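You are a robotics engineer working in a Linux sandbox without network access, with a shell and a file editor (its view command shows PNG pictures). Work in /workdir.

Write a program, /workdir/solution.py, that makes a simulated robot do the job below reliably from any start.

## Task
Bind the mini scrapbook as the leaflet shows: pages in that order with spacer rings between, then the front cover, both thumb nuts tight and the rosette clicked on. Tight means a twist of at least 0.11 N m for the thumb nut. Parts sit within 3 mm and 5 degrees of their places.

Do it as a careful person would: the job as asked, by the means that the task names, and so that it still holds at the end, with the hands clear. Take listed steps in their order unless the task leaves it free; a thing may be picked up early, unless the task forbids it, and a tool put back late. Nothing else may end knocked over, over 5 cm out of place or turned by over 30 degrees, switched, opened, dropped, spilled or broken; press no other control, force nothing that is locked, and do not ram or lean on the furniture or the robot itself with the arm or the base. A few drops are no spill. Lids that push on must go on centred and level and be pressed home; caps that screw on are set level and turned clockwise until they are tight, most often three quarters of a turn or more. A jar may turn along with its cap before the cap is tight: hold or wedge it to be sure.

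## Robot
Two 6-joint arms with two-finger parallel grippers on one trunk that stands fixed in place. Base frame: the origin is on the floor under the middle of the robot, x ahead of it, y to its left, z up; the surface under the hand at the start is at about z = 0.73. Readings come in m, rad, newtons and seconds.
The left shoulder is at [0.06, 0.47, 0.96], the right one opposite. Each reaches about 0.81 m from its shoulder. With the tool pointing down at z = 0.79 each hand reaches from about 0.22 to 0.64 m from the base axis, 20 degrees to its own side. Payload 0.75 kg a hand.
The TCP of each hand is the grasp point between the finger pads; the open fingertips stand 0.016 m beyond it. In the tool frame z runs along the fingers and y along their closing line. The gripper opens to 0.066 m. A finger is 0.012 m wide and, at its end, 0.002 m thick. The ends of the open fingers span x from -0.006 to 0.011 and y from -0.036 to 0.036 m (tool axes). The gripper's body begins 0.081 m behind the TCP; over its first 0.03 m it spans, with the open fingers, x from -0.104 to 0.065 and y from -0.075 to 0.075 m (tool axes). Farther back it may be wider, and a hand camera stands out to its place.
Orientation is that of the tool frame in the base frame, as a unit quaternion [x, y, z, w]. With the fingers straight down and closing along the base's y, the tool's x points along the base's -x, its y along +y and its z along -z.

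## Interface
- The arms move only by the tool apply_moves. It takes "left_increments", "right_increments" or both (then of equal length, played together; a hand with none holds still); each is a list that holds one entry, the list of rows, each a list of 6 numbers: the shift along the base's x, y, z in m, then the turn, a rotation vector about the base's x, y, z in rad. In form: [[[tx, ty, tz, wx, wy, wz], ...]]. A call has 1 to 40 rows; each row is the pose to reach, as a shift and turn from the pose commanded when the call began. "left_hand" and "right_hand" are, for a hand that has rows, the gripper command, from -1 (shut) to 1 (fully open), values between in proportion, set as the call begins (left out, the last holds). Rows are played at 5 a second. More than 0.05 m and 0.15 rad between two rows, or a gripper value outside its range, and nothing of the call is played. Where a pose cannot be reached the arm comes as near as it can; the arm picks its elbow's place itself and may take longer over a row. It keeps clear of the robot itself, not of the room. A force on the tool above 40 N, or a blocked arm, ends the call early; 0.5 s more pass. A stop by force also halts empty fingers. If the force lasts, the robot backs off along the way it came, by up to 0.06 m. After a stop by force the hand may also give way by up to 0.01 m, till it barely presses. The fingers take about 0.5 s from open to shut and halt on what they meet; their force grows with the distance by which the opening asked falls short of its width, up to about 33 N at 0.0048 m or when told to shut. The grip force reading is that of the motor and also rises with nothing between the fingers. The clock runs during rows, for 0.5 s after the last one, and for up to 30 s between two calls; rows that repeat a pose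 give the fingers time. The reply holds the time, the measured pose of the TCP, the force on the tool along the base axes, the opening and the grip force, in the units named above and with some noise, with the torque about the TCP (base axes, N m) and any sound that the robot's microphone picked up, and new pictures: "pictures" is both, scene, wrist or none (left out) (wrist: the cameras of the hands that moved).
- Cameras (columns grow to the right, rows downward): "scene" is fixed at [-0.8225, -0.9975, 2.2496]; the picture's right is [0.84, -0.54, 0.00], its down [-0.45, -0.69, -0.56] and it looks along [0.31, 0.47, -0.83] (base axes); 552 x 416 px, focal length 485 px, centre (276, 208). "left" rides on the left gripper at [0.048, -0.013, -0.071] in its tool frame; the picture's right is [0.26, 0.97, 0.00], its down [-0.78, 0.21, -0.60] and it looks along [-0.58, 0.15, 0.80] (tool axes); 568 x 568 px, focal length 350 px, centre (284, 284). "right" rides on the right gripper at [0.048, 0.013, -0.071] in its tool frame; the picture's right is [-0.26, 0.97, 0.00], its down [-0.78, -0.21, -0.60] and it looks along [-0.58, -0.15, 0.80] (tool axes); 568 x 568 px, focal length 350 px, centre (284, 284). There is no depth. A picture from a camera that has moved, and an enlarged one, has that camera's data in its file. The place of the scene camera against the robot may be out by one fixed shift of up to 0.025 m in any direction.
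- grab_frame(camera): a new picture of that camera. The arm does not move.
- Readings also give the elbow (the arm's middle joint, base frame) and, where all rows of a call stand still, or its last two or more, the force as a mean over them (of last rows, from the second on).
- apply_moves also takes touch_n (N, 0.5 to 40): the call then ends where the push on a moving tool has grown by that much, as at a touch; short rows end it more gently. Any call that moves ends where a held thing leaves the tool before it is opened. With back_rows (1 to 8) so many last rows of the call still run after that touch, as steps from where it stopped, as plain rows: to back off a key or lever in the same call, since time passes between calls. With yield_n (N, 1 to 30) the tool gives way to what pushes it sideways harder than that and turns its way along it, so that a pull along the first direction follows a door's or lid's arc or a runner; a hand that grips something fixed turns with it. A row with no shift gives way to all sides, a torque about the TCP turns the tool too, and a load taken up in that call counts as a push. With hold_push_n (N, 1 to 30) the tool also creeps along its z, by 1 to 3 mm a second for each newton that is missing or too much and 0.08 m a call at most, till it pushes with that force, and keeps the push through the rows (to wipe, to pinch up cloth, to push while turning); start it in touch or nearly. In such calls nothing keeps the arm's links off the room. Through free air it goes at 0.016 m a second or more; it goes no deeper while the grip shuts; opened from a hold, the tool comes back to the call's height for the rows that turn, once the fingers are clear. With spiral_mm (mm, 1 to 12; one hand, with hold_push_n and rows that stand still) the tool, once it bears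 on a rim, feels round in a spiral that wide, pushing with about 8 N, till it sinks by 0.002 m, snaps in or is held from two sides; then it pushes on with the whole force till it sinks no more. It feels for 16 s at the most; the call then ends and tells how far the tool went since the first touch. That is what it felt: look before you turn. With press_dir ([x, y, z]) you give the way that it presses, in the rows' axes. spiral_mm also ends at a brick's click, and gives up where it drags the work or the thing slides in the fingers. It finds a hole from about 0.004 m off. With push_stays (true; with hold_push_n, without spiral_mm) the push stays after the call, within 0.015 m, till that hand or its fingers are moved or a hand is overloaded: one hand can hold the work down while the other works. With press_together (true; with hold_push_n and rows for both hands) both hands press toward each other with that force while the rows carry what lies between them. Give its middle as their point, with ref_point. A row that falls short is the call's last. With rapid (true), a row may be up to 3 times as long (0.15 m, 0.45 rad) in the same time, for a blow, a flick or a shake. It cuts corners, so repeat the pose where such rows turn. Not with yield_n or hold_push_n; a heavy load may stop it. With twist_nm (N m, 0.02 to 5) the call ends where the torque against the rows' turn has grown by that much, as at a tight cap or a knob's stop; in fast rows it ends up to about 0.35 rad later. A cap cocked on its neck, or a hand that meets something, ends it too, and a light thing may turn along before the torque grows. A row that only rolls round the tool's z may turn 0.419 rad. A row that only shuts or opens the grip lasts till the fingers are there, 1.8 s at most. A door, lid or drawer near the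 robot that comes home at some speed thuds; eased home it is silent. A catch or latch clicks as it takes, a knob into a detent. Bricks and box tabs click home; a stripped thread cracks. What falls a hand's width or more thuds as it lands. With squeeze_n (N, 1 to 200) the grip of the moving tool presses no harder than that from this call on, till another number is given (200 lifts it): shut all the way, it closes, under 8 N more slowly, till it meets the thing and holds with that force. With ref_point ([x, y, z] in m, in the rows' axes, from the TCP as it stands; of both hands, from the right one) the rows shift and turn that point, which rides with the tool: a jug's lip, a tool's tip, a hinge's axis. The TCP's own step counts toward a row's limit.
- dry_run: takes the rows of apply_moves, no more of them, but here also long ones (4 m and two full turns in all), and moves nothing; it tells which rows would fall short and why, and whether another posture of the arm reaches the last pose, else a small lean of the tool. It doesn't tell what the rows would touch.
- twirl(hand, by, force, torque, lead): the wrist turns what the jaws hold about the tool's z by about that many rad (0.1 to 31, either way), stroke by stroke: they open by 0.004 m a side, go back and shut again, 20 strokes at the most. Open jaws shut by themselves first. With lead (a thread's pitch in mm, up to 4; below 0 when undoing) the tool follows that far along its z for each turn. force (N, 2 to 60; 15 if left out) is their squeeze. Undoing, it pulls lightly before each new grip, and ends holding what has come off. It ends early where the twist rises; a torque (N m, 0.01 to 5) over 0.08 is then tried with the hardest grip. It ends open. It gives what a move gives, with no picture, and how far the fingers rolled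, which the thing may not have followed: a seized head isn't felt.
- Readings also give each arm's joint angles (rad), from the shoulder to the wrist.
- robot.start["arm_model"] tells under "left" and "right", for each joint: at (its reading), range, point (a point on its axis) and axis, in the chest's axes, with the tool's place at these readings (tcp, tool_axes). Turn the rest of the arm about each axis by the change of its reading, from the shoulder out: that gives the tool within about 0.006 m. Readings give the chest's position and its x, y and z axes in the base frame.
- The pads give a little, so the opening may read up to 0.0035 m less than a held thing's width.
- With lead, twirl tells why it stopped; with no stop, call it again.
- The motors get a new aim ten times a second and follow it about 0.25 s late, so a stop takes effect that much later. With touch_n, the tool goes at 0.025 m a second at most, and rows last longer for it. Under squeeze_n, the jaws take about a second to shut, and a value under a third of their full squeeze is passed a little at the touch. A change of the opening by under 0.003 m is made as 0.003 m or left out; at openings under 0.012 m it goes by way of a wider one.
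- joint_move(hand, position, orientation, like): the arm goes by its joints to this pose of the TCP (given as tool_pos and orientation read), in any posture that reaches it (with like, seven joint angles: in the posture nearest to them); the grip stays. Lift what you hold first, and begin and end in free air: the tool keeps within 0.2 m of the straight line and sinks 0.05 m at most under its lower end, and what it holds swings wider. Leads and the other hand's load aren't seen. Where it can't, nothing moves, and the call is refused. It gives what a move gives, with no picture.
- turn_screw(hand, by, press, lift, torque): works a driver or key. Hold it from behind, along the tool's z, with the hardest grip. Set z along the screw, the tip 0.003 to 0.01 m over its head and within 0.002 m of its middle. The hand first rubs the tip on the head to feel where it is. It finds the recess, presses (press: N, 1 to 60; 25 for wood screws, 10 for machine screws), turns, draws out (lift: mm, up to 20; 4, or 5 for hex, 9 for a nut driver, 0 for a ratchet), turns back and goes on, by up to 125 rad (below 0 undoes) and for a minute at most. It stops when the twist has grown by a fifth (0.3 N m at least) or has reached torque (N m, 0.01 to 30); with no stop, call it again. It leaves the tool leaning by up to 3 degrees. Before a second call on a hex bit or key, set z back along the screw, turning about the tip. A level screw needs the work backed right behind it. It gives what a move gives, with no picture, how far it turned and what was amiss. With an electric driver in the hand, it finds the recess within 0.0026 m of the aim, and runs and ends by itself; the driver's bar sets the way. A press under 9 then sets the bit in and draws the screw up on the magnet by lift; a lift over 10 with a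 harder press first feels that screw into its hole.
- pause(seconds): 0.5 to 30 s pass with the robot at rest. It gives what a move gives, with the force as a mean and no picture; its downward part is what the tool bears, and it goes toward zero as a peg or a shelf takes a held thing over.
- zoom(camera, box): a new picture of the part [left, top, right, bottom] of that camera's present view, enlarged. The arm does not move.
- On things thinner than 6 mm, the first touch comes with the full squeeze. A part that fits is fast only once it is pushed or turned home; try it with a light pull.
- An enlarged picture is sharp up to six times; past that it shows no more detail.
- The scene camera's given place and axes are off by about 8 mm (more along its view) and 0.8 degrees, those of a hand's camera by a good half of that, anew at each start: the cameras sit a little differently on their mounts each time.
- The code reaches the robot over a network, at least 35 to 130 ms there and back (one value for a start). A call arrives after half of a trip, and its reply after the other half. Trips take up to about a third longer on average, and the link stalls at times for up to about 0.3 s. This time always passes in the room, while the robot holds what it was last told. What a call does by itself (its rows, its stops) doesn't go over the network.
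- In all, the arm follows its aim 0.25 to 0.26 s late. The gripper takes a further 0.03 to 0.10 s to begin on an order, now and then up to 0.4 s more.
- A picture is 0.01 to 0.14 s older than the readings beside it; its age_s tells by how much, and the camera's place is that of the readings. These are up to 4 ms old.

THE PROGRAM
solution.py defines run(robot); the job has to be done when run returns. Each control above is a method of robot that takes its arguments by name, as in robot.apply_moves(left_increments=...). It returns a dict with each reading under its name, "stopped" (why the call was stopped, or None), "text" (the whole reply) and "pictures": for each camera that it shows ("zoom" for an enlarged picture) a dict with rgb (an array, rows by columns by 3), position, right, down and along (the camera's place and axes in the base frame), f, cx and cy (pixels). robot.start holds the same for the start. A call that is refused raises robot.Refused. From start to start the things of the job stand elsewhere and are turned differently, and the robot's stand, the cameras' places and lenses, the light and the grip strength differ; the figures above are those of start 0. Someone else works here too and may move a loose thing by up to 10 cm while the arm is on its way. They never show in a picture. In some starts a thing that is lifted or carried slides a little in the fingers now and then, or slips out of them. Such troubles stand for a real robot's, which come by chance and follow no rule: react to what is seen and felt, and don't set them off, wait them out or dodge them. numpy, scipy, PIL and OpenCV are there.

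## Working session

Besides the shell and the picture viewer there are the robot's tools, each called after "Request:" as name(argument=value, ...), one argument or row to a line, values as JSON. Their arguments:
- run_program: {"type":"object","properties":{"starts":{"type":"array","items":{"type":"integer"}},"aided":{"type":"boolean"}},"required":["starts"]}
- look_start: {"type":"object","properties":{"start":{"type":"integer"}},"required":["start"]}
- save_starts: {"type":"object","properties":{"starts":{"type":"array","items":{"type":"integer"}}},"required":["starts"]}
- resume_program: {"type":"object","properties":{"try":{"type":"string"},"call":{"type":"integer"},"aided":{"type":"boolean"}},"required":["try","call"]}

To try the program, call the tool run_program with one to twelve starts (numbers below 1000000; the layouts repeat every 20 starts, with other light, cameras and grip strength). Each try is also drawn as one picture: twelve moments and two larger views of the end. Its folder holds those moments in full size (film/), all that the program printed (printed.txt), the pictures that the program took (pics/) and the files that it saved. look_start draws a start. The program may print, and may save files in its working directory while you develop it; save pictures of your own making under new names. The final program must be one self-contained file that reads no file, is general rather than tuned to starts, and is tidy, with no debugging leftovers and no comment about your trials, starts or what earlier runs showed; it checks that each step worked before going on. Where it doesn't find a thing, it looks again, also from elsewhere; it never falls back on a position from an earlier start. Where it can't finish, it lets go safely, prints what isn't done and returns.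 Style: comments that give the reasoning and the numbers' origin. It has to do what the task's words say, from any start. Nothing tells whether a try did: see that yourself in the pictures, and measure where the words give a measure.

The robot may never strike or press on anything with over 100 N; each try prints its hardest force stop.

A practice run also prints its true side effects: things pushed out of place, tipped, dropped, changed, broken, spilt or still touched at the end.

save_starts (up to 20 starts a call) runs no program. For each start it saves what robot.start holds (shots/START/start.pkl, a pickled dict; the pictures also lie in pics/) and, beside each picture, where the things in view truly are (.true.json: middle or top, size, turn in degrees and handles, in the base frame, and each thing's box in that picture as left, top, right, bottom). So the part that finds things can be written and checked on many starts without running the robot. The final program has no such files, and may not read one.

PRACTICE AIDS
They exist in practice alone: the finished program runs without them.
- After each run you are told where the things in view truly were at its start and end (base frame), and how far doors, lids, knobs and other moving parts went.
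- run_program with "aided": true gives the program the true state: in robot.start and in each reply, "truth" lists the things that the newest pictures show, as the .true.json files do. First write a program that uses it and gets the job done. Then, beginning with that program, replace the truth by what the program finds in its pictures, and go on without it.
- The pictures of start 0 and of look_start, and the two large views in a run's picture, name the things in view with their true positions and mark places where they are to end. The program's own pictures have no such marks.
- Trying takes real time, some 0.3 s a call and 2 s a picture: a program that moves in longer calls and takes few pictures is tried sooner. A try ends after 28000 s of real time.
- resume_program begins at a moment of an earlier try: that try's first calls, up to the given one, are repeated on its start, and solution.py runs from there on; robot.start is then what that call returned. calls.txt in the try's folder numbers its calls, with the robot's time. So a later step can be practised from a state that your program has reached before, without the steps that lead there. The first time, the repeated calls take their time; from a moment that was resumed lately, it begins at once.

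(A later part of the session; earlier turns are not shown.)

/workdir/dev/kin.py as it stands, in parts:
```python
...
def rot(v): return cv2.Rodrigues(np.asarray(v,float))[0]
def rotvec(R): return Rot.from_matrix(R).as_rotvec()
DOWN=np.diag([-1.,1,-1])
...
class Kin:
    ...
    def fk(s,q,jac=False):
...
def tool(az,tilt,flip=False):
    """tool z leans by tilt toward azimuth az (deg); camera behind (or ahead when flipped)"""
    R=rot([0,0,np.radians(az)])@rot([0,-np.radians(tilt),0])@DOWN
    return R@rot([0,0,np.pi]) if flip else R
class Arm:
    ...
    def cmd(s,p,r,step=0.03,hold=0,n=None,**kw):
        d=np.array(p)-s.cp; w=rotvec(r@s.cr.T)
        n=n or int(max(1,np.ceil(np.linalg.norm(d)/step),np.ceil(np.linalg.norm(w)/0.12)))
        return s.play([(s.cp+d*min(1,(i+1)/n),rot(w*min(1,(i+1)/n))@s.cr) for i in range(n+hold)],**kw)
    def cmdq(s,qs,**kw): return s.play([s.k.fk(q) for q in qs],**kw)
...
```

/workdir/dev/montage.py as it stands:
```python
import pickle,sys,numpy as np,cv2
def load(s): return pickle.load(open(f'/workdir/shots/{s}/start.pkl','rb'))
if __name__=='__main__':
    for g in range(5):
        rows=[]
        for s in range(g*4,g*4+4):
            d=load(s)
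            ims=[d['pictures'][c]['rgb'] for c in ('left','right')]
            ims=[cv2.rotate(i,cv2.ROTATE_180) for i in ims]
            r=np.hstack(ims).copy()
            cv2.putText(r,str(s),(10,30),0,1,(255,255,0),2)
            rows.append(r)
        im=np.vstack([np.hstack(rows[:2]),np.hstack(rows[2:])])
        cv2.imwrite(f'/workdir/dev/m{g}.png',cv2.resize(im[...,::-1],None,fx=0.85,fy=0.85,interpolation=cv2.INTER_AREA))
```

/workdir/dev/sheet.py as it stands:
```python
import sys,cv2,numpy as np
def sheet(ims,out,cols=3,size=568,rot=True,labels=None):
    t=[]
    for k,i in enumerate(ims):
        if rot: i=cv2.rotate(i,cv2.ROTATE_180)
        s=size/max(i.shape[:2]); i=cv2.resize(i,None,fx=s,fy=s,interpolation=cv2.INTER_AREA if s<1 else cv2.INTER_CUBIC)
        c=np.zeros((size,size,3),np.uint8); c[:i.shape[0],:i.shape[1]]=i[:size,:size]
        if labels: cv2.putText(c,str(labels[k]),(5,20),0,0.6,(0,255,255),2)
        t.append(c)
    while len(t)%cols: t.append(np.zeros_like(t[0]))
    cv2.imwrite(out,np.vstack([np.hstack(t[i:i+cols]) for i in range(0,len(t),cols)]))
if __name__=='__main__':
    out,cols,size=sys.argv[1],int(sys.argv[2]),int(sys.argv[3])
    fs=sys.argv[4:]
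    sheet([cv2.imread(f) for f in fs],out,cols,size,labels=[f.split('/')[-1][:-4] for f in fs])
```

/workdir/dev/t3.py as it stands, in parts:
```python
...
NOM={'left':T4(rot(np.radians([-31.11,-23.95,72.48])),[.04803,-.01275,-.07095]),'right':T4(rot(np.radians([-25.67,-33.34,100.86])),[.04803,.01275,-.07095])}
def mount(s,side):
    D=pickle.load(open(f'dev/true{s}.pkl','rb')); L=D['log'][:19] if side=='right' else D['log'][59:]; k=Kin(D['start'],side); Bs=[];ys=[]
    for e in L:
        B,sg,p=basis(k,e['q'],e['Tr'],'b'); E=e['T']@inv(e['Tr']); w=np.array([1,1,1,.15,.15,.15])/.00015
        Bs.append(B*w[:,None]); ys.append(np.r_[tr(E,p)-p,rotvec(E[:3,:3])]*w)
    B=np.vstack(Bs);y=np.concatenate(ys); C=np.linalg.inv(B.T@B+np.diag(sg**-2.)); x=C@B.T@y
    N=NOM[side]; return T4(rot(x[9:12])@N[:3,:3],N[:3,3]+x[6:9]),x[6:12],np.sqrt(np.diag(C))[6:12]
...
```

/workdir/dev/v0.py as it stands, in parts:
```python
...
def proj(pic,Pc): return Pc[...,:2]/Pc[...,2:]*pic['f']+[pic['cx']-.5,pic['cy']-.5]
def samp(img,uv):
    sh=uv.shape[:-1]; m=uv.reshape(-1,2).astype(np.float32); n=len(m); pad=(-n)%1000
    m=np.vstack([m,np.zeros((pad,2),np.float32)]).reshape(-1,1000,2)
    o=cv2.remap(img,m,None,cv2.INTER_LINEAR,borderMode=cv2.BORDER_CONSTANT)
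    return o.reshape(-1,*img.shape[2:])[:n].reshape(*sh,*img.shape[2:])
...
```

View /workdir/dev/a.png

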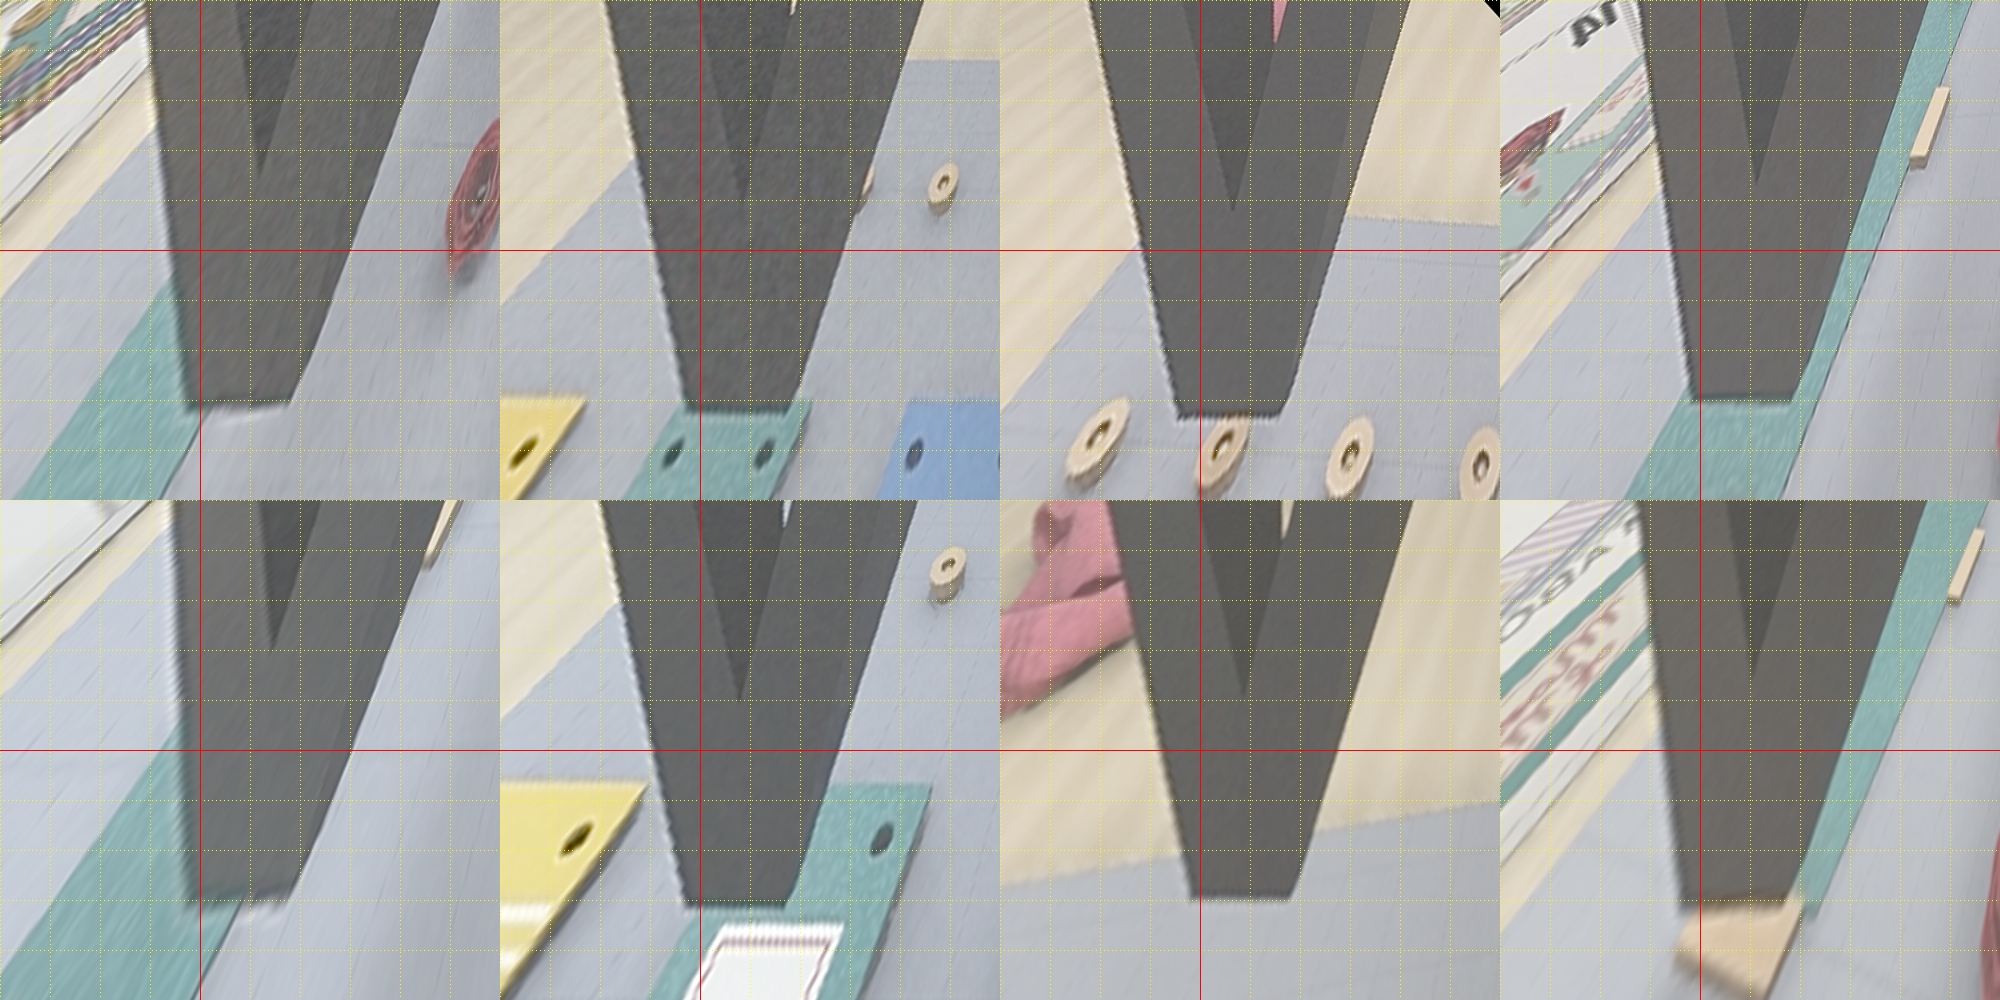

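```bash
cd /workdir; cat > dev/fing.py <<'E'
from t3 import *
from scipy.ndimage import gaussian_filter1d
from scipy.optimize import least_squares
F0=dict(w=33,z0=15.7,xa0=-1.3,xa1=-9.7,xb0=8.9,xb1=20.5,yb0=1,yb1=5,xb2=20.5,yb2=5)
def pts(F,side):
    f={k:v/1000 for k,v in F.items()}; out=[]
    for sy in(-1,1):
        near=(sy==-1)==(side=='left')
        a0=np.array([f['xa0'],sy*f['w'],f['z0']]);a1=np.array([f['xa1'],sy*f['w'],-.025]);t1=np.array([f['xb0'],sy*f['w'],f['z0']])
        b0=t1+[0,sy*f['yb0'],0]; b1=np.array([f['xb1' if near else 'xb2'],sy*(f['w']+f['yb1' if near else 'yb2']),-.025])
        for p,q,N,t in((a0,a1,[-1,0,0],np.linspace(.05,1,20)),(a0,t1,[0,0,1],np.linspace(.15,.8,12)),(b0,b1,[1,0,0],np.linspace(.05,.7,20))):
            out.append(np.c_[p+t[:,None]*(q-p),np.tile(q-p,(len(t),1)),np.tile(N,(len(t),1))])
    return np.vstack(out)
def meas(pic,T,F,side,rng):
    S=pts(F,side); Ti=inv(T); uv=proj(pic,tr(Ti,S[:,:3])); t=proj(pic,tr(Ti,S[:,:3]+S[:,3:6]*.01))-uv; t/=np.linalg.norm(t,axis=1)[:,None]; n=t[:,::-1]*[1,-1]
    n*=np.sign(((proj(pic,tr(Ti,S[:,:3]+S[:,6:]*1e-4))-uv)*n).sum(1))[:,None]
    g=pic['rgb'].astype(np.float32).max(2); s=np.arange(-rng,rng+.01,.5); k=np.arange(-1,1.1)
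    prof=samp(g,uv[:,None,None]+s[None,:,None,None]*n[:,None,None]+k[None,None,:,None]*t[:,None,None]).mean(2)
    E=gaussian_filter1d(prof,1.6,axis=1,order=1); L=gaussian_filter1d(prof,1.6,axis=1); dark=np.roll(L,5,1)<70
    j=(E*dark)[:,1:-1].argmax(1)+1; r=np.arange(len(j)); e0,e1,e2=E[r,j-1],E[r,j],E[r,j+1]; off=s[j]+(.25*(e0-e2)/(e0-2*e1+e2-1e-9)).clip(-.5,.5)
    return uv+off[:,None]*n,n,(e1>3)&(uv>3).all(1)&(uv<565).all(1)
def pose(side,x): N=NOM[side]; return T4(rot(x[3:])@N[:3,:3],N[:3,3]+x[:3])
def res(pic,side,x,F,m): return ((proj(pic,tr(inv(pose(side,x)),pts(F,side)[:,:3]))-m[0])*m[1]).sum(1)*m[2]
SG=np.array([.005]*3+[.008]*3)
if __name__=='__main__':
    items=[[load(s)['pictures'][c],c,np.zeros(6),s] for s in range(20) for c in('left','right')]; F=dict(F0); keys=list(F)
    ref={(s,c):mount(s,c) for s in(0,10,6) for c in('left','right')}
    for it,rng in enumerate((60,40,15,5,3,3,3)):
        H=np.eye(len(keys))/2**2; b=np.zeros(len(keys)); st=[]; rs=[]
        for item in items:
            pic,c,x,s=item; m=meas(pic,pose(c,x),F,c,rng); x0,sd=(ref[s,c][1],ref[s,c][2]*1.5) if (s,c) in ref else (np.zeros(6),SG)
            x=least_squares(lambda x:np.r_[res(pic,c,x,F,m)/.3,(x-x0)/sd],x,loss='soft_l1',x_scale=SG,f_scale=3).x
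            r=res(pic,c,x,F,m); J=np.array([res(pic,c,x+e*1e-5,F,m)-r for e in np.eye(6)]).T/1e-5; K=np.array([res(pic,c,x,{**F,k:F[k]+.01},m)-r for k in keys]).T/.01
            w=1/(1+(r/.5)**2)/.3**2; A=np.linalg.inv(J.T@(J*w[:,None])+np.diag(sd**-2.)); C=J.T@(K*w[:,None]); a=J.T@(w*r)+(x-x0)/sd**2
            H+=K.T@(K*w[:,None])-C.T@A@C; b+=K.T@(w*r)-C.T@A@a; item[2]=x; st.append((A,C,a)); rs.append(np.median(np.abs(r)))
        if it>=2:
            y=-np.linalg.solve(H,b)
            for k,v in zip(keys,y): F[k]+=v
            for item,(A,C,a) in zip(items,st): item[2]=item[2]-A@(a+C@y)
        print(np.median(rs),np.max(rs),{k:round(float(v),2) for k,v in F.items()})
    X=np.array([i[2] for i in items])*1000; print(X.mean(0),X.std(0),np.abs(X).max(0)); print(np.sqrt(np.diag(A))*1000)
    for pic,c,x,s in items:
        if (s,c) in ref:
            m=meas(pic,pose(c,x),F,c,3); x2=least_squares(lambda x:np.r_[res(pic,c,x,F,m)/.3,x/SG],x,loss='soft_l1',x_scale=SG,f_scale=3).x
            print(s,c,x2*1000,ref[s,c][1]*1000,np.median(np.abs(res(pic,c,x,F,m))))
E
python3 dev/fing.py
```

```text
0.4024517784280866 0.6775417068002544 {'w': 33.0, 'z0': 15.7, 'xa0': -1.3, 'xa1': -9.7, 'xb0': 8.9, 'xb1': 20.5, 'yb0': 1.0, 'yb1': 5.0, 'xb2': 20.5, 'yb2': 5.0}
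0.39106276494205433 0.6244786508987283 {'w': 33.0, 'z0': 15.7, 'xa0': -1.3, 'xa1': -9.7, 'xb0': 8.9, 'xb1': 20.5, 'yb0': 1.0, 'yb1': 5.0, 'xb2': 20.5, 'yb2': 5.0}
0.3950205213349791 0.6639289927925707 {'w': 33.37, 'z0': 16.86, 'xa0': -1.87, 'xa1': -9.22, 'xb0': 8.87, 'xb1': 18.99, 'yb0': -0.75, 'yb1': 11.05, 'xb2': 18.57, 'yb2': 14.31}
0.18670517229934402 0.3656815898900958 {'w': 38.46, 'z0': 31.02, 'xa0': -9.6, 'xa1': -19.33, 'xb0': 2.91, 'xb1': 15.92, 'yb0': -1.35, 'yb1': 16.1, 'xb2': 15.09, 'yb2': 21.53}
0.17208432358784548 0.32905139513157244 {'w': 38.6, 'z0': 31.46, 'xa0': -9.89, 'xa1': -19.64, 'xb0': 2.81, 'xb1': 15.22, 'yb0': -1.89, 'yb1': 17.74, 'xb2': 14.53, 'yb2': 23.19}
0.15339214130736134 0.3503849163519219 {'w': 37.82, 'z0': 29.32, 'xa0': -8.74, 'xa1': -18.1, 'xb0': 3.69, 'xb1': 15.32, 'yb0': -1.8, 'yb1': 17.98, 'xb2': 14.81, 'yb2': 22.91}
0.1510134552274675 0.3572427682932411 {'w': 37.83, 'z0': 29.3, 'xa0': -8.75, 'xa1': -18.08, 'xb0': 3.67, 'xb1': 15.2, 'yb0': -1.72, 'yb1': 18.36, 'xb2': 14.79, 'yb2': 23.01}
[-0.36  0.72 -0.68 -3.05  0.9  -1.39] [ 3.3   2.72  5.51 25.54  7.16  7.52] [ 9.32  7.11 12.47 47.02 16.3  14.53]
[0.08 0.11 0.08 0.77 1.07 0.64]
0 left [ 1.25  3.21 -1.52 28.45  4.64  7.55] [ 1.45  2.04 -1.09  8.21  0.69  0.6 ] 0.31808669120074007
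0 right [ -5.53  -4.49   9.19 -11.83  -3.58   1.61] [-5.37 -3.91  8.04  5.07  1.24 -3.01] 0.2753265127539777
6 left [ 2.65  1.35 -1.38 22.05 10.46 -1.78] [ 2.84  0.93 -1.76  1.64  6.77  2.75] 0.3106056079268412
6 right [  9.11   1.43  -8.78 -27.34   8.05  -5.52] [ 8.25  3.1  -7.42 -7.79  0.8   6.72] 0.24036728590728912
10 left [ 3.44 -2.9  -8.15 20.31 -5.47  3.47] [ 3.13 -3.29 -6.49  0.4  -9.37  0.49] 0.28797597438096967
10 right [ -3.53  -2.04   3.09 -19.55  -2.48  -2.46] [-3.33 -0.98  2.01  3.66 -0.51  7.46] 0.3530149236321294
```

```bash
cd /workdir; cat > dev/fing2.py <<'E'
import fing
from fing import *
# lines for the right hand; near finger is at +y. Each: start xyz, end xyz
L0=np.array([[[-1.3,33,15.7],[-7.6,33,-15]],[[-1.3,33,15.7],[8.9,33,15.7]],[[8.9,34,15.7],[17,37,-15]],
             [[-1.3,-33,15.7],[-7.6,-33,-15]],[[-1.3,-33,15.7],[8.9,-33,15.7]],[[8.9,-34,15.7],[17,-37,-15]]],float)
def pts(F,side):
    L=F.reshape(6,2,3)/1000*[1,-1 if side=='left' else 1,1]; out=[]
    for k,(p,q) in enumerate(L):
        t=np.linspace(.2,.75,12) if k%3==1 else np.linspace(.08,1,20); N=[[-1,0,0],[0,0,1],[1,0,0]][k%3]
        out.append(np.c_[p+t[:,None]*(q-p),np.tile(q-p,(len(t),1)),np.tile(N,(len(t),1))])
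    return np.vstack(out)
fing.pts=pts
items=[[load(s)['pictures'][c],c,np.zeros(6),s] for s in range(20) for c in('left','right')]; F=L0.ravel().copy()
ref={(s,c):mount(s,c) for s in(0,10,6) for c in('left','right')}
for it,rng in enumerate((60,40,15,6,6,4,3,3,3)):
    H=np.eye(36)/1.5**2; b=H@(F-L0.ravel()); st=[]; rs=[]
    for item in items:
        pic,c,x,s=item; m=meas(pic,pose(c,x),F,c,rng); x0,sd=(ref[s,c][1],ref[s,c][2]) if (s,c) in ref else (np.zeros(6),SG)
        x=least_squares(lambda x:np.r_[res(pic,c,x,F,m)/(1 if it>2 else 5),(x-x0)/sd],x,loss='soft_l1',x_scale=SG,f_scale=3).x
        r=res(pic,c,x,F,m); J=np.array([res(pic,c,x+e*1e-5,F,m)-r for e in np.eye(6)]).T/1e-5; K=np.array([res(pic,c,x,F+e*.01,m)-r for e in np.eye(36)]).T/.01
        w=1/(1+(r/(.5 if it>4 else 3))**2)/1**2; A=np.linalg.inv(J.T@(J*w[:,None])+np.diag(sd**-2.)); C=J.T@(K*w[:,None]); a=J.T@(w*r)+(x-x0)/sd**2
        H+=K.T@(K*w[:,None])-C.T@A@C; b+=K.T@(w*r)-C.T@A@a; item[2]=x; st.append((A,C,a)); rs.append(np.median(np.abs(r)))
    if it>=2:
        y=-np.linalg.solve(H,b); F+=y
        for item,(A,C,a) in zip(items,st): item[2]=item[2]-A@(a+C@y)
    print(np.median(rs),np.max(rs))
print(np.round(F.reshape(6,2,3),2).tolist())
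X=np.array([i[2] for i in items])*1000; print(X.mean(0),X.std(0),np.abs(X).max(0))
tip=np.array([.003,0,.012])
for pic,c,x,s in items:
    if (s,c) in ref:
        m=meas(pic,pose(c,x),F,c,3); x2=least_squares(lambda x:np.r_[res(pic,c,x,F,m)/1,x/SG],x,loss='soft_l1',x_scale=SG,f_scale=3).x
        print(s,c,x2*1000,ref[s,c][1]*1000,np.median(np.abs(res(pic,c,x,F,m))),'tip',(tr(ref[s,c][0]@inv(pose(c,x2)),tip)-tip)*1000)
E
python3 dev/fing2.py
```

```text
0.6573287574139552 1.6798973078917454
0.5378094827857339 1.1543771878303948
0.5268524042746512 1.186514423600595
0.12473303572485156 0.35990353123810537
0.07919621529542237 0.20891898050908175
0.07930426079718492 0.23857970139311618
0.07599781541769793 0.17698671720063597
0.0792477256015597 0.1801964204521715
0.0763384599249078 0.18086154227558615
[[[-0.33, 32.71, 15.38], [-9.81, 35.17, -14.12]], [[-1.25, 32.81, 14.51], [8.93, 32.98, 14.76]], [[9.53, 32.48, 15.27], [15.78, 43.13, -13.02]], [[-0.19, -31.89, 15.31], [-9.05, -33.64, -14.54]], [[-1.27, -31.97, 14.16], [8.93, -32.06, 14.37]], [[9.07, -32.62, 15.29], [15.69, -42.21, -13.61]]]
[-0.27  0.88 -0.69 -0.8  -0.52 -0.01] [2.97 2.39 4.66 4.35 5.56 3.74] [ 8.37  6.53 10.69 11.21 11.98 11.31]
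0 left [ 1.2   1.75 -1.49  5.34  2.4   3.01] [ 1.45  2.04 -1.09  8.21  0.69  0.6 ] 0.07946794107555011 tip [0.13 0.17 0.36]
0 right [-4.98 -3.84  7.58  4.32 -1.08  2.21] [-5.37 -3.91  8.04  5.07  1.24 -3.01] 0.12570791691542338 tip [-0.26  0.08  0.55]
6 left [ 2.4   0.39 -1.38  0.85  8.78 -4.86] [ 2.84  0.93 -1.76  1.64  6.77  2.75] 0.17728883028030543 tip [ 0.18  0.11 -0.47]
6 right [ 7.84  2.31 -7.76 -4.89  8.36 -1.59] [ 8.25  3.1  -7.42 -7.79  0.8   6.72] 0.17220851778985338 tip [-0.14  0.6  -0.01]
10 left [ 2.76 -3.23 -6.85  1.16 -4.67  1.07] [ 3.13 -3.29 -6.49  0.4  -9.37  0.49] 0.08827542513608172 tip [-0.04  0.03  0.13]
10 right [-3.15 -1.02  2.53  2.24 -2.19  0.87] [-3.33 -0.98  2.01  3.66 -0.51  7.46] 0.09877774864435693 tip [ 0.03 -0.35 -0.47]
```

```bash
cd /workdir
cat dev/kin.py > solution.py; cat >> solution.py <<'E'
def run(robot):
    L,R=Arm(robot,'left'),Arm(robot,'right')
    L.cmd([0.3,0.3,0.95],DOWN)
    R.cmd([0.45,-0.03,0.90],tool(48,20))
    q0=R.qc.copy(); log={}
    def rec(key,q): log.setdefault(key,[]).append((q.copy(),R.q.copy(),R.p.copy(),R.r.copy(),R.f.copy()))
    for j in range(5):
        for v in list(np.arange(0,.04,.001))+list(np.arange(.04,.015,-.001)):
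            q=q0.copy(); q[j]+=v; R.cmdq([q]); rec(('ramp',j),q)
        R.cmdq([q0])
    amp=np.array([.012,.05,.02,.02,.02,.02])
    for v in np.arange(0,.03,.001):
        q=q0+v*np.array([1,1,-1,1,1,1]); R.cmdq([q+amp*(-1)**i*(1-i/10) for i in range(11)]); rec('dither',q)
    for v in np.arange(0,.03,.001):
        q=q0+v*np.array([1,1,-1,1,1,1]); R.cmdq([q-amp*1.5,q-amp*1.5,q-amp*.7,q]); rec('back',q)
    pickle.dump(dict(log=log,q0=q0),open('log.pkl','wb'))
E
```

```text
(no output)
```

Request:
run_program(
  starts=[0],
)

```text
start 0: the program crashed; ended at 268 s after 333 calls; force stops 0; side effects: none; picture: runs/006_start0/film.png
truly, at the start (base frame, m): photo page middle [0.433, -0.22, 0.759], turned -90.0 degrees; spacer ring middle [0.333, 0.3, 0.757], turned -90.0 degrees; spacer ring middle [0.333, -0.34, 0.757], turned -90.0 degrees; photo page middle [0.533, 0.17, 0.759], turned -90.0 degrees; spacer ring middle [0.383, 0.3, 0.757], turned -90.0 degrees; spacer ring middle [0.383, -0.34, 0.757], turned -90.0 degrees; photo page middle [0.333, -0.22, 0.759], turned -90.0 degrees; spacer ring middle [0.433, -0.34, 0.757], turned -90.0 degrees; photo page middle [0.333, 0.17, 0.759], turned -90.0 degrees; spacer ring middle [0.483, -0.34, 0.757], turned -90.0 degrees; photo page middle [0.533, -0.22, 0.759], turned -90.0 degrees; spacer ring middle [0.533, -0.34, 0.757], turned -90.0 degrees; front cover middle [0.433, 0.17, 0.758], turned -90.0 degrees; thumb nut middle [0.358, 0.045, 0.753], turned 90.0 degrees; thumb nut middle [0.34, -0.013, 0.753], turned 114.0 degrees; snap rosette middle [0.358, -0.082, 0.757], turned 90.0 degrees
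truly, at the end (base frame, m): photo page middle [0.433, -0.22, 0.759], turned -90.0 degrees; spacer ring middle [0.333, 0.3, 0.757], turned -90.0 degrees; photo page middle [0.533, 0.17, 0.759], turned -90.0 degrees; spacer ring middle [0.383, 0.3, 0.757], turned -90.0 degrees; photo page middle [0.333, -0.22, 0.759], turned -90.0 degrees; photo page middle [0.333, 0.17, 0.759], turned -90.0 degrees; photo page middle [0.533, -0.22, 0.759], turned -90.0 degrees; spacer ring middle [0.533, 0.3, 0.757], turned -90.0 degrees; front cover middle [0.433, 0.17, 0.758], turned -90.0 degrees; thumb nut middle [0.358, 0.045, 0.753], turned 90.0 degrees; thumb nut middle [0.34, -0.013, 0.753], turned 114.0 degrees; snap rosette middle [0.358, -0.082, 0.757], turned 90.0 degrees; back cover middle [0.478, -0.025, 0.778], turned -90.0 degrees; binding board middle [0.433, -0.02, 0.744], turned -90.0 degrees; mini scrapbook leaflet middle [0.743, -0.128, 0.863], turned -82.0 degrees
Traceback (most recent call last):
  File "solution.py", line 71, in run
    q=q0+v*np.array([1,1,-1,1,1,1]); R.cmdq([q+amp*(-1)**i*(1-i/10) for i in range(11)]); rec('dither',q)
                                     ~~~~~~^^^^^^^^^^^^^^^^^^^^^^^^^^^^^^^^^^^^^^^^^^^^^
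  File "solution.py", line 57, in cmdq
    def cmdq(s,qs,**kw): return s.play([s.k.fk(q) for q in qs],**kw)
                                ~~~~~~^^^^^^^^^^^^^^^^^^^^^^^^^^^^^^
  File "solution.py", line 48, in play
    rep=s.robot.apply_moves(**{s.side+'_increments':[rows]},**kw)
Refused: row 2 steps farther than a row can; nothing moved
```

```bash
cd /workdir; cat > dev/t4.py <<'E'
from kin import *
import glob
np.set_printoptions(precision=1,linewidth=260)
D=pickle.load(open(sorted(glob.glob('runs/*start0/log.pkl'))[-1],'rb')); k=Kin(pickle.load(open('shots/0/start.pkl','rb')),'right'); q0=D['q0']
def est(e):
    p,R,J=k.fk(e[1],True); A=np.vstack([J[:3]/1e-4,J[3:]/6e-4,np.eye(6)/5e-4]); y=np.r_[(e[2]-p)/1e-4,rotvec(e[3]@R.T)/6e-4,np.zeros(6)]
    return e[1]+np.linalg.lstsq(A,y,rcond=None)[0]
for j in range(5):
    Q=np.array([est(e) for e in D['log']['ramp',j]]); Q-=Q[0]; print(j,' '.join('%.1f'%v for v in Q[:,j]*1000)); print('   others max',np.abs(Q).max(0)*1000)
for key in('dither','back'):
    Q=np.array([est(e)-e[0] for e in D['log'][key]]); print(key,Q.mean(0)*1000,Q.std(0)*1000)
    for j in range(5): print('   ',' '.join('%.1f'%v for v in (Q[:,j]-Q[:,j].mean())*1000))
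    print('  tcp sd',np.array([e[2]-k.fk(e[0])[0] for e in D['log'][key]]).std(0)*1000)
E
python3 dev/t4.py
```

```text
Traceback (most recent call last):
  File "/workdir/dev/t4.py", line 4, in <module>
    D=pickle.load(open(sorted(glob.glob('runs/*start0/log.pkl'))[-1],'rb')); k=Kin(pickle.load(open('shots/0/start.pkl','rb')),'right'); q0=D['q0']
                                                                                                                                            ~^^^^^^
KeyError: 'q0'
```

```bash
cd /workdir; sed -i 's/amp=np.array(\[.012,.05,.02,.02,.02,.02\])/amp=np.array([.010,.035,-.015,.015,.015,.015])/' solution.py; grep -n "amp=" solution.py
```

```text
69:    amp=np.array([.010,.035,-.015,.015,.015,.015])
```

Request:
run_program(
  starts=[0],
  aided=true,
)

```text
start 0: the program ran to its end; ended at 395 s after 392 calls; force stops 0; side effects: none; picture: runs/007_start0/film.png
truly, at the start (base frame, m): photo page middle [0.433, -0.22, 0.759], turned -90.0 degrees; spacer ring middle [0.333, 0.3, 0.757], turned -90.0 degrees; spacer ring middle [0.333, -0.34, 0.757], turned -90.0 degrees; photo page middle [0.533, 0.17, 0.759], turned -90.0 degrees; spacer ring middle [0.383, 0.3, 0.757], turned -90.0 degrees; spacer ring middle [0.383, -0.34, 0.757], turned -90.0 degrees; photo page middle [0.333, -0.22, 0.759], turned -90.0 degrees; spacer ring middle [0.433, -0.34, 0.757], turned -90.0 degrees; photo page middle [0.333, 0.17, 0.759], turned -90.0 degrees; spacer ring middle [0.483, -0.34, 0.757], turned -90.0 degrees; photo page middle [0.533, -0.22, 0.759], turned -90.0 degrees; spacer ring middle [0.533, -0.34, 0.757], turned -90.0 degrees; front cover middle [0.433, 0.17, 0.758], turned -90.0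 degrees; thumb nut middle [0.358, 0.045, 0.753], turned 90.0 degrees; thumb nut middle [0.34, -0.013, 0.753], turned 114.0 degrees; snap rosette middle [0.358, -0.082, 0.757], turned 90.0 degrees
truly, at the end (base frame, m): photo page middle [0.433, -0.22, 0.759], turned -90.0 degrees; spacer ring middle [0.333, 0.3, 0.757], turned -90.0 degrees; photo page middle [0.533, 0.17, 0.759], turned -90.0 degrees; spacer ring middle [0.383, 0.3, 0.757], turned -90.0 degrees; photo page middle [0.333, -0.22, 0.759], turned -90.0 degrees; photo page middle [0.333, 0.17, 0.759], turned -90.0 degrees; photo page middle [0.533, -0.22, 0.759], turned -90.0 degrees; spacer ring middle [0.533, 0.3, 0.757], turned -90.0 degrees; front cover middle [0.433, 0.17, 0.758], turned -90.0 degrees; thumb nut middle [0.358, 0.045, 0.753], turned 90.0 degrees; thumb nut middle [0.34, -0.013, 0.753], turned 114.0 degrees; snap rosette middle [0.358, -0.082, 0.757], turned 90.0 degrees; back cover middle [0.478, -0.025, 0.778], turned -90.0 degrees; binding board middle [0.433, -0.02, 0.744], turned -90.0 degrees; mini scrapbook leaflet middle [0.743, -0.128, 0.863], turned -82.0 degrees
```

```bash
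cd /workdir; python3 dev/t4.py
```

```text
0 0.0 0.7 1.0 1.9 4.9 5.1 5.8 7.0 7.5 10.5 11.4 11.5 11.6 11.9 13.7 13.8 15.5 15.6 17.7 17.8 17.6 18.3 19.1 20.1 20.5 21.3 22.4 24.1 25.4 25.5 25.6 27.6 28.1 30.4 31.1 32.2 35.4 35.6 37.3 38.9 41.2 41.1 41.2 41.2 41.0 40.8 38.3 37.9 37.6 35.5 35.4 35.0 32.4 29.9 28.7 28.1 27.0 26.6 26.5 25.6 24.7 21.7 21.2 21.0 20.5
   others max [41.2 17.1 23.7  5.8  7.8  9.9]
1 0.0 0.2 0.4 0.5 0.7 0.7 1.0 1.2 1.8 1.5 1.5 3.8 6.6 7.1 7.3 7.5 8.4 8.7 9.6 13.5 13.6 13.9 14.1 15.3 15.7 15.9 19.6 20.6 20.8 21.2 22.1 22.4 22.6 23.9 27.6 29.5 29.5 29.7 29.9 30.5 31.0 31.1 31.3 31.4 31.5 31.1 31.7 31.4 31.9 32.4 32.7 32.7 32.7 32.7 32.5 32.7 32.8 32.8 32.7 32.6 32.5 32.4 32.4 32.0 32.1
   others max [ 5.5 32.8  5.8  3.1  7.2  3.2]
2 0.0 -0.2 -0.6 0.7 1.2 1.9 8.3 8.9 9.2 9.3 12.3 12.3 20.0 20.1 20.0 19.8 21.5 25.2 24.5 24.5 26.1 30.0 29.9 31.2 31.7 31.7 33.6 38.8 39.0 40.5 40.4 40.5 41.0 41.0 44.0 45.0 45.4 44.4 44.7 44.7 44.5 44.5 43.9 43.9 43.6 43.7 43.6 44.1 43.8 43.6 40.7 40.1 40.0 36.4 35.6 35.2 33.3 31.6 31.5 31.6 31.8 26.5 25.1 24.4 23.2
   others max [ 1.7 17.1 45.4  6.5 17.4  1.9]
3 0.0 -0.0 -0.3 -0.3 -0.3 0.1 5.0 5.0 5.0 5.0 8.8 9.3 9.3 9.3 9.3 14.0 13.4 13.4 14.2 14.2 17.7 17.7 17.4 17.5 18.7 22.7 22.7 22.4 22.5 24.3 25.9 25.9 25.9 28.0 29.3 29.3 29.3 31.8 31.8 31.5 31.5 31.5 31.5 33.0 33.0 32.9 32.9 32.8 32.8 32.8 32.8 32.5 33.5 33.5 33.5 33.8 33.5 33.5 33.4 33.0 18.8 18.8 18.9 18.9 18.9
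   others max [ 2.1  4.6  9.2 33.8  8.7  9.8]
4 0.0 0.3 0.1 0.0 -0.2 -0.2 0.4 1.2 0.6 -0.1 1.7 2.7 2.7 2.8 2.8 2.8 9.9 9.7 9.7 8.3 11.8 11.4 13.2 13.8 13.7 13.7 14.1 24.3 25.6 25.8 26.0 25.9 25.9 25.8 25.9 26.4 35.7 35.8 35.7 35.6 36.2 36.1 36.1 36.1 36.1 36.1 36.3 36.3 36.3 27.5 24.1 23.8 23.8 24.1 24.1 24.1 24.0 24.7 24.6 15.3 15.3 15.2 15.3 14.9 14.9
   others max [ 1.6  2.6  8.   7.3 36.3  2.7]
dither [ -7.9  15.5   8.5  24.6  -7.5 -23. ] [0.9 2.2 4.2 1.5 3.  1.7]
    0.3 -0.2 -0.1 0.4 -0.6 -1.8 -0.8 -1.4 0.3 0.6 0.4 -0.7 -0.9 1.1 -1.5 1.0 0.3 1.4 0.6 -0.5 1.9 1.1 -0.5 0.8 0.9 0.1 0.6 -1.5 -1.4 0.0
    5.7 4.0 2.9 1.8 -0.2 2.5 2.4 2.0 0.8 -0.1 0.2 0.1 -0.2 -0.0 1.4 0.3 -0.5 -2.0 -1.0 -0.8 -1.9 -3.2 -3.3 -0.9 1.1 -0.4 -1.3 -2.7 -3.1 -3.3
    -7.0 -9.7 -3.2 -1.1 -4.8 -6.0 2.0 3.4 -1.0 0.5 -2.8 0.1 4.4 -1.1 -0.3 -1.6 -5.4 0.8 -0.5 -6.2 3.5 2.3 2.4 -0.1 5.2 6.0 8.0 4.4 2.6 5.4
    -0.1 0.9 -2.5 0.5 -0.2 0.5 0.7 1.5 1.6 1.0 -0.2 0.5 0.3 -1.1 -0.1 -0.8 0.1 -2.6 1.2 0.2 -2.5 1.9 1.7 -3.5 -2.9 1.4 0.3 2.0 -0.5 0.7
    2.1 6.0 3.6 2.9 4.8 6.1 -1.9 -1.1 -1.0 2.2 2.1 1.9 -3.4 0.6 -0.6 2.2 1.1 -1.1 1.4 1.3 -0.5 -2.9 -0.9 -2.0 -4.2 -4.2 -6.5 -3.9 -1.8 -2.2
  tcp sd [0.6 0.6 1.2]
back [ -7.8  -8.1  21.2  16.9 -18.  -21.4] [1.5 3.2 5.7 2.8 4.2 2.8]
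    -2.0 0.9 -1.6 0.5 -0.3 -3.7 -0.4 0.1 -2.0 -2.1 -0.9 1.3 0.7 1.5 0.1 -1.0 0.5 0.5 -2.7 -0.6 0.2 0.1 1.8 2.7 -0.4 0.2 2.4 1.8 0.2 2.3
    1.3 1.5 5.5 7.7 5.8 3.2 -2.8 -0.9 -0.3 0.7 -4.5 -2.1 2.2 1.2 0.2 -2.1 0.7 -6.1 -3.1 -5.5 -0.2 3.1 3.2 -1.1 1.5 -3.5 -1.9 -2.4 -3.0 1.6
    -3.9 -1.5 -11.2 -14.5 -12.6 -7.6 -0.1 1.4 -2.8 -1.8 4.3 3.0 -4.7 1.4 -0.2 5.6 -0.5 4.2 8.3 8.3 -1.4 1.1 0.1 6.9 -1.1 3.6 2.7 7.5 6.1 -0.5
    2.7 -2.1 2.1 -0.3 -0.0 6.0 -0.5 0.5 0.8 5.5 -1.1 0.0 -2.3 -2.6 2.9 3.4 1.4 -0.0 6.4 1.4 0.0 -2.8 -3.8 -2.9 -0.2 -2.9 -3.9 -2.5 -1.2 -3.8
    2.0 1.3 8.1 7.8 8.5 5.2 -4.3 -1.5 1.4 1.6 -2.3 -1.6 5.7 -1.1 -1.2 -3.9 1.1 -6.5 -5.5 -2.9 4.6 -4.6 -1.3 -5.7 3.6 1.9 -2.3 -3.5 -5.1 0.3
  tcp sd [0.7 0.6 1. ]
```

```bash
cd /workdir; cat >> dev/t4.py <<'E'
print()
for j in (0,2,4):
    L=D['log']['ramp',j]; Q=np.array([est(e) for e in L]); c=np.array([e[0] for e in L])
    print('joint',j)
    for i in range(0,len(L),1):
        if j==4 or i%4==0: print('  %3d'%round((c[i]-q0)[j]*1000),(Q[i]-c[i])*1000,(L[i][2]-k.fk(c[i])[0])*1000,L[i][4])
        if j==4 and i>40: break
E
python3 dev/t4.py | tail -80
```

```text
joint 0
    0 [ -8.7 -15.5  26.1  21.    1.6 -14.2] [-3.  -5.8 -0.4] [-8.  -9.2  1.1]
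    4 [ -7.8 -11.7  22.5  19.5  -1.4 -14.6] [-2.2 -4.6 -1.1] [-7.3 -9.8  0.3]
    8 [ -9.2 -10.5  20.4  18.3  -2.2 -14.4] [-1.2 -4.9 -1. ] [-6.8 -8.2  0.2]
   12 [ -9.1  -9.5  17.6  21.1  -3.3 -21.1] [-0.9 -3.8 -0.4] [-6.7 -8.7  0.1]
   16 [ -9.3  -8.6  15.9  21.1  -5.4 -19.4] [-0.3 -3.3 -0.3] [-2.  -2.9  2.5]
   20 [-11.2  -7.   14.9  24.3  -6.2 -21.9] [ 0.5 -3.3 -0.8] [ -8.8 -10.1  -0.6]
   24 [-12.3  -5.1  11.1  24.6  -4.3 -21.8] [ 1.3 -3.4 -0.7] [ -8.  -10.7  -2.1]
   28 [-11.3  -4.    8.   24.8  -1.6 -23.5] [ 1.  -2.8 -0.3] [-3.8 -3.9  0.6]
   32 [-12.6  -3.2   7.9  26.   -2.2 -23.8] [ 1.5 -3.1 -0.8] [-3.  -5.   0.9]
   36 [ -9.3  -2.5   6.7  21.   -1.2 -21.3] [ 0.6 -2.4 -0.8] [ -8.8 -10.3  -0.9]
   40 [ -7.6  -1.3   4.7  19.3  -1.1 -19.4] [ 0.4 -1.5 -0.9] [-2.2 -3.1  0.7]
   36 [ -3.8  -0.9   5.8  19.5  -1.1 -19.5] [-1.5 -0.4 -1.4] [0.3 2.2 2.4]
   32 [ -3.1  -0.1   5.2  19.4   1.6 -19.7] [-2.2 -0.6 -1.9] [-7.9 -9.1 -1.8]
   28 [ -4.3   0.3   4.   18.9   1.9 -20. ] [-1.3 -0.7 -1.7] [-6.1 -6.4 -0.9]
   24 [ -5.7   1.    3.5  21.    0.2 -21. ] [-0.7 -0.7 -1.7] [2.8 3.6 4.1]
   20 [ -4.    1.6   6.2  20.5  -0.8 -21.9] [-1.8 -0.5 -3.1] [4.  6.7 2.9]
   16 [ -4.3   1.5   8.3  21.   -2.  -23.1] [-2.  -0.9 -3.7] [-0.5  1.1  0.7]
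joint 2
    0 [ -8.2  33.1   2.7  20.4   3.  -20.4] [ -1.2  -3.5 -20.5] [ 4.6  4.4 -2.1]
    4 [ -8.1  31.5  -0.2  20.4  -0.5 -20.7] [ -0.3  -2.5 -18.4] [11.  11.6 -0.1]
    8 [ -8.4  30.1   3.9  26.7  -7.2 -21.4] [ -0.9  -1.7 -18.4] [ 5.4  6.9 -2.7]
   12 [ -8.1  28.3  10.7  24.8  -8.6 -21.7] [ -1.8  -2.9 -19.7] [ 3.3  2.6 -3.3]
   16 [ -8.5  25.9   8.2  24.7  -8.6 -21.8] [ -1.   -2.4 -17.4] [10.1 10.1 -1.3]
   20 [ -8.   25.3   8.8  22.7  -9.5 -22. ] [ -1.   -2.5 -17.2] [ 9.1 10.4 -0.8]
   24 [ -8.1  23.8  10.4  24.4  -4.  -22. ] [ -2.1  -3.5 -17.2] [ 4.8  4.8 -2.2]
   28 [ -7.4  23.   13.7  23.1 -12.7 -21.5] [ -1.7  -2.8 -17.3] [ 9.6  9.6 -0.4]
   32 [ -6.9  21.2  11.7  24.4  -8.7 -21.6] [ -2.2  -2.5 -15.8] [6.4 8.4 0.5]
   36 [ -7.3  20.3  12.1  21.3  -7.8 -19.9] [ -1.8  -3.1 -15.4] [-2.1 -3.1 -3.8]
   40 [ -7.   19.7   7.2  24.3  -7.1 -19.4] [ -1.5  -1.7 -13.4] [ 1.7  2.1 -1.6]
   36 [ -7.4  18.9  10.3  24.4  -5.7 -20.5] [ -1.9  -2.6 -14.1] [ 8.   8.5 -0.5]
   32 [ -7.   17.8  14.5  23.   -6.1 -20.1] [ -2.5  -3.4 -15. ] [-4.3 -5.  -4. ]
   28 [ -6.8  17.   14.7  21.6  -4.1 -19.7] [ -2.6  -3.6 -14.7] [ 0.5 -0.8 -2.3]
   24 [ -6.8  16.3  12.   21.4  -2.  -19.6] [ -2.5  -3.4 -13.5] [-4.1 -6.7 -4. ]
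   20 [ -6.5  16.3  14.5  24.6  -3.8 -19.5] [ -3.2  -3.1 -14.3] [-0.8 -2.4 -1.7]
   16 [ -7.   16.3   9.9  24.4  -0.3 -19.9] [ -2.5  -2.9 -12.9] [-2.2 -3.  -2.2]
joint 4
    0 [ -9.   11.4   4.2  29.9  -1.8 -23.8] [-0.7 -1.4 -8. ] [-1.2 -0.8 -1.2]
    1 [ -9.   11.7   3.7  29.9  -2.5 -23.8] [-0.6 -1.3 -7.9] [-0.7 -0.4 -1.3]
    2 [ -9.1  11.3   4.3  29.8  -3.7 -23.8] [-0.5 -1.2 -7.9] [2.3 2.8 1.1]
    3 [ -9.2  11.3   4.4  26.4  -4.7 -23.4] [ 0.1 -1.5 -7.8] [ 0.6 -0.3 -0.7]
    4 [ -9.2  11.7   4.5  26.4  -5.9 -23.4] [ 0.2 -1.3 -8. ] [ 0.9 -0.1 -1. ]
    5 [ -9.2  11.7   4.5  26.4  -6.9 -23.4] [ 0.3 -1.2 -8. ] [ 0.8 -0.2  0.4]
    6 [ -9.2  11.8   4.2  26.4  -7.3 -23.4] [ 0.4 -1.1 -7.9] [ 0.8 -0.8 -0.3]
    7 [ -9.2  11.6   6.2  26.3  -7.5 -23.4] [ 0.2 -1.4 -8.4] [6.3 6.5 1.9]
    8 [ -9.1  11.6   6.7  26.3  -9.1 -23.4] [ 0.2 -1.3 -8.5] [5.6 6.1 1.5]
    9 [ -9.2  10.8   8.3  26.3 -10.9 -23.4] [ 0.3 -1.2 -8.6] [5.1 5.4 1.3]
   10 [ -8.6  10.3   9.2  26.5 -10.1 -23.9] [-0.4 -1.4 -8.6] [-2.1 -2.7 -1.5]
   11 [ -8.7  10.4   8.8  27.7 -10.  -24.1] [-0.3 -1.2 -8.6] [0.8 2.  0.3]
   12 [ -9.   10.4   8.7  28.  -11.1 -23.2] [-0.1 -1.1 -8.5] [ 0.5  1.8 -0.5]
   13 [ -9.1  10.4   8.8  28.  -12.  -23.2] [ 0.  -1.1 -8.4] [1.1 2.2 0.9]
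   14 [ -9.2  10.4   8.9  28.  -13.  -23.3] [ 0.1 -1.  -8.5] [-0.1  1.4  0.5]
   15 [ -9.2  10.4   8.9  28.  -14.  -23.3] [ 0.3 -0.9 -8.4] [ 0.1  1.2 -0.5]
   16 [ -9.4  10.7  10.2  23.1  -7.9 -23.2] [ 0.1 -2.4 -9.3] [-5.2 -7.1 -2.7]
   17 [ -9.5  10.5  10.2  26.2  -9.  -23.8] [-0.1 -2.  -9.2] [3.8 3.8 0.7]
   18 [ -9.5  10.5  10.2  26.2 -10.  -23.8] [ 0.  -1.9 -9.1] [ 2.4  2.5 -0.1]
   19 [ -9.6  10.5  10.8  26.8 -12.5 -23.9] [ 0.2 -1.7 -9.1] [6.3 8.6 1.6]
   20 [-10.   11.   10.2  28.6 -10.  -23.3] [-0.1 -1.7 -9.4] [-3.6 -2.2 -1. ]
   21 [-10.2  10.8  10.2  28.3 -11.4 -23.3] [ 0.1 -1.6 -9.2] [-2.2 -1.6 -1. ]
   22 [-10.5  10.8   9.8  29.7 -10.6 -23.7] [ 0.1 -1.6 -9.1] [-6.4 -6.2 -3.8]
   23 [-10.6  11.1   8.6  29.7 -11.  -23.7] [ 0.4 -1.4 -8.9] [-3.5 -4.6 -1.9]
   24 [-10.6  11.1   8.4  29.7 -12.  -23.7] [ 0.6 -1.2 -8.7] [-2.2 -3.  -0.8]
   25 [-10.5  11.1   8.2  29.7 -13.  -23.7] [ 0.7 -1.  -8.6] [-3.3 -3.1 -0.5]
   26 [-10.3  10.5   8.4  29.8 -13.7 -23.6] [ 0.6 -0.8 -8.2] [-3.2 -2.  -1. ]
   27 [-10.2  10.8   5.   22.8  -4.4 -21.9] [ 0.8 -2.3 -7.8] [-6.9 -8.4 -1.6]
   28 [-10.1  10.8   4.3  22.8  -4.2 -21.9] [ 0.9 -2.  -7.6] [-6.5 -7.7 -2. ]
   29 [-10.1  11.    3.5  22.8  -5.  -21.9] [ 1.1 -1.8 -7.4] [-2.2 -4.1 -1.2]
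   30 [ -9.6  11.4   3.   22.6  -5.8 -21.6] [ 1.1 -1.5 -7.2] [-4.5 -5.9 -0.7]
   31 [ -9.5  11.4   2.9  22.6  -6.8 -21.6] [ 1.3 -1.3 -7.2] [-2.6 -4.  -0.2]
   32 [ -9.4  11.4   2.7  22.6  -7.9 -21.6] [ 1.4 -1.1 -7. ] [-3.6 -3.4 -0.7]
   33 [ -9.2  11.5   2.7  22.7  -8.9 -21.5] [ 1.4 -0.8 -7.1] [-2.4 -3.7 -0.1]
   34 [ -9.1  11.5   2.8  22.7  -9.9 -21.5] [ 1.4 -0.7 -7. ] [-2.7 -2.2 -0.2]
   35 [ -9.1  12.    1.7  22.8 -10.4 -21.4] [ 1.6 -0.4 -6.9] [-2.6 -2.3  0.5]
   36 [ -9.2  12.2  -0.6  22.9  -2.  -21.5] [ 1.  -1.2 -6.8] [-8.6 -9.1 -2.5]
   37 [ -9.2  12.1  -0.6  22.9  -3.  -21.5] [ 1.1 -1.1 -6.6] [-7.8 -8.4 -1.4]
   38 [ -9.2  12.1  -0.9  22.9  -4.1 -21.5] [ 1.3 -0.8 -6.4] [-5.2 -3.9  0.5]
   39 [ -9.2  12.1  -1.   22.9  -5.1 -21.4] [ 1.5 -0.6 -6.4] [-3.  -5.6 -0.4]
   40 [ -9.2  12.6  -2.   22.9  -5.5 -21.4] [ 1.6 -0.4 -6.3] [-2.6 -4.2  0.4]
   39 [ -9.1  12.7  -2.1  23.   -4.6 -21.4] [ 1.5 -0.5 -6.4] [-3.1 -4.  -1.4]
```

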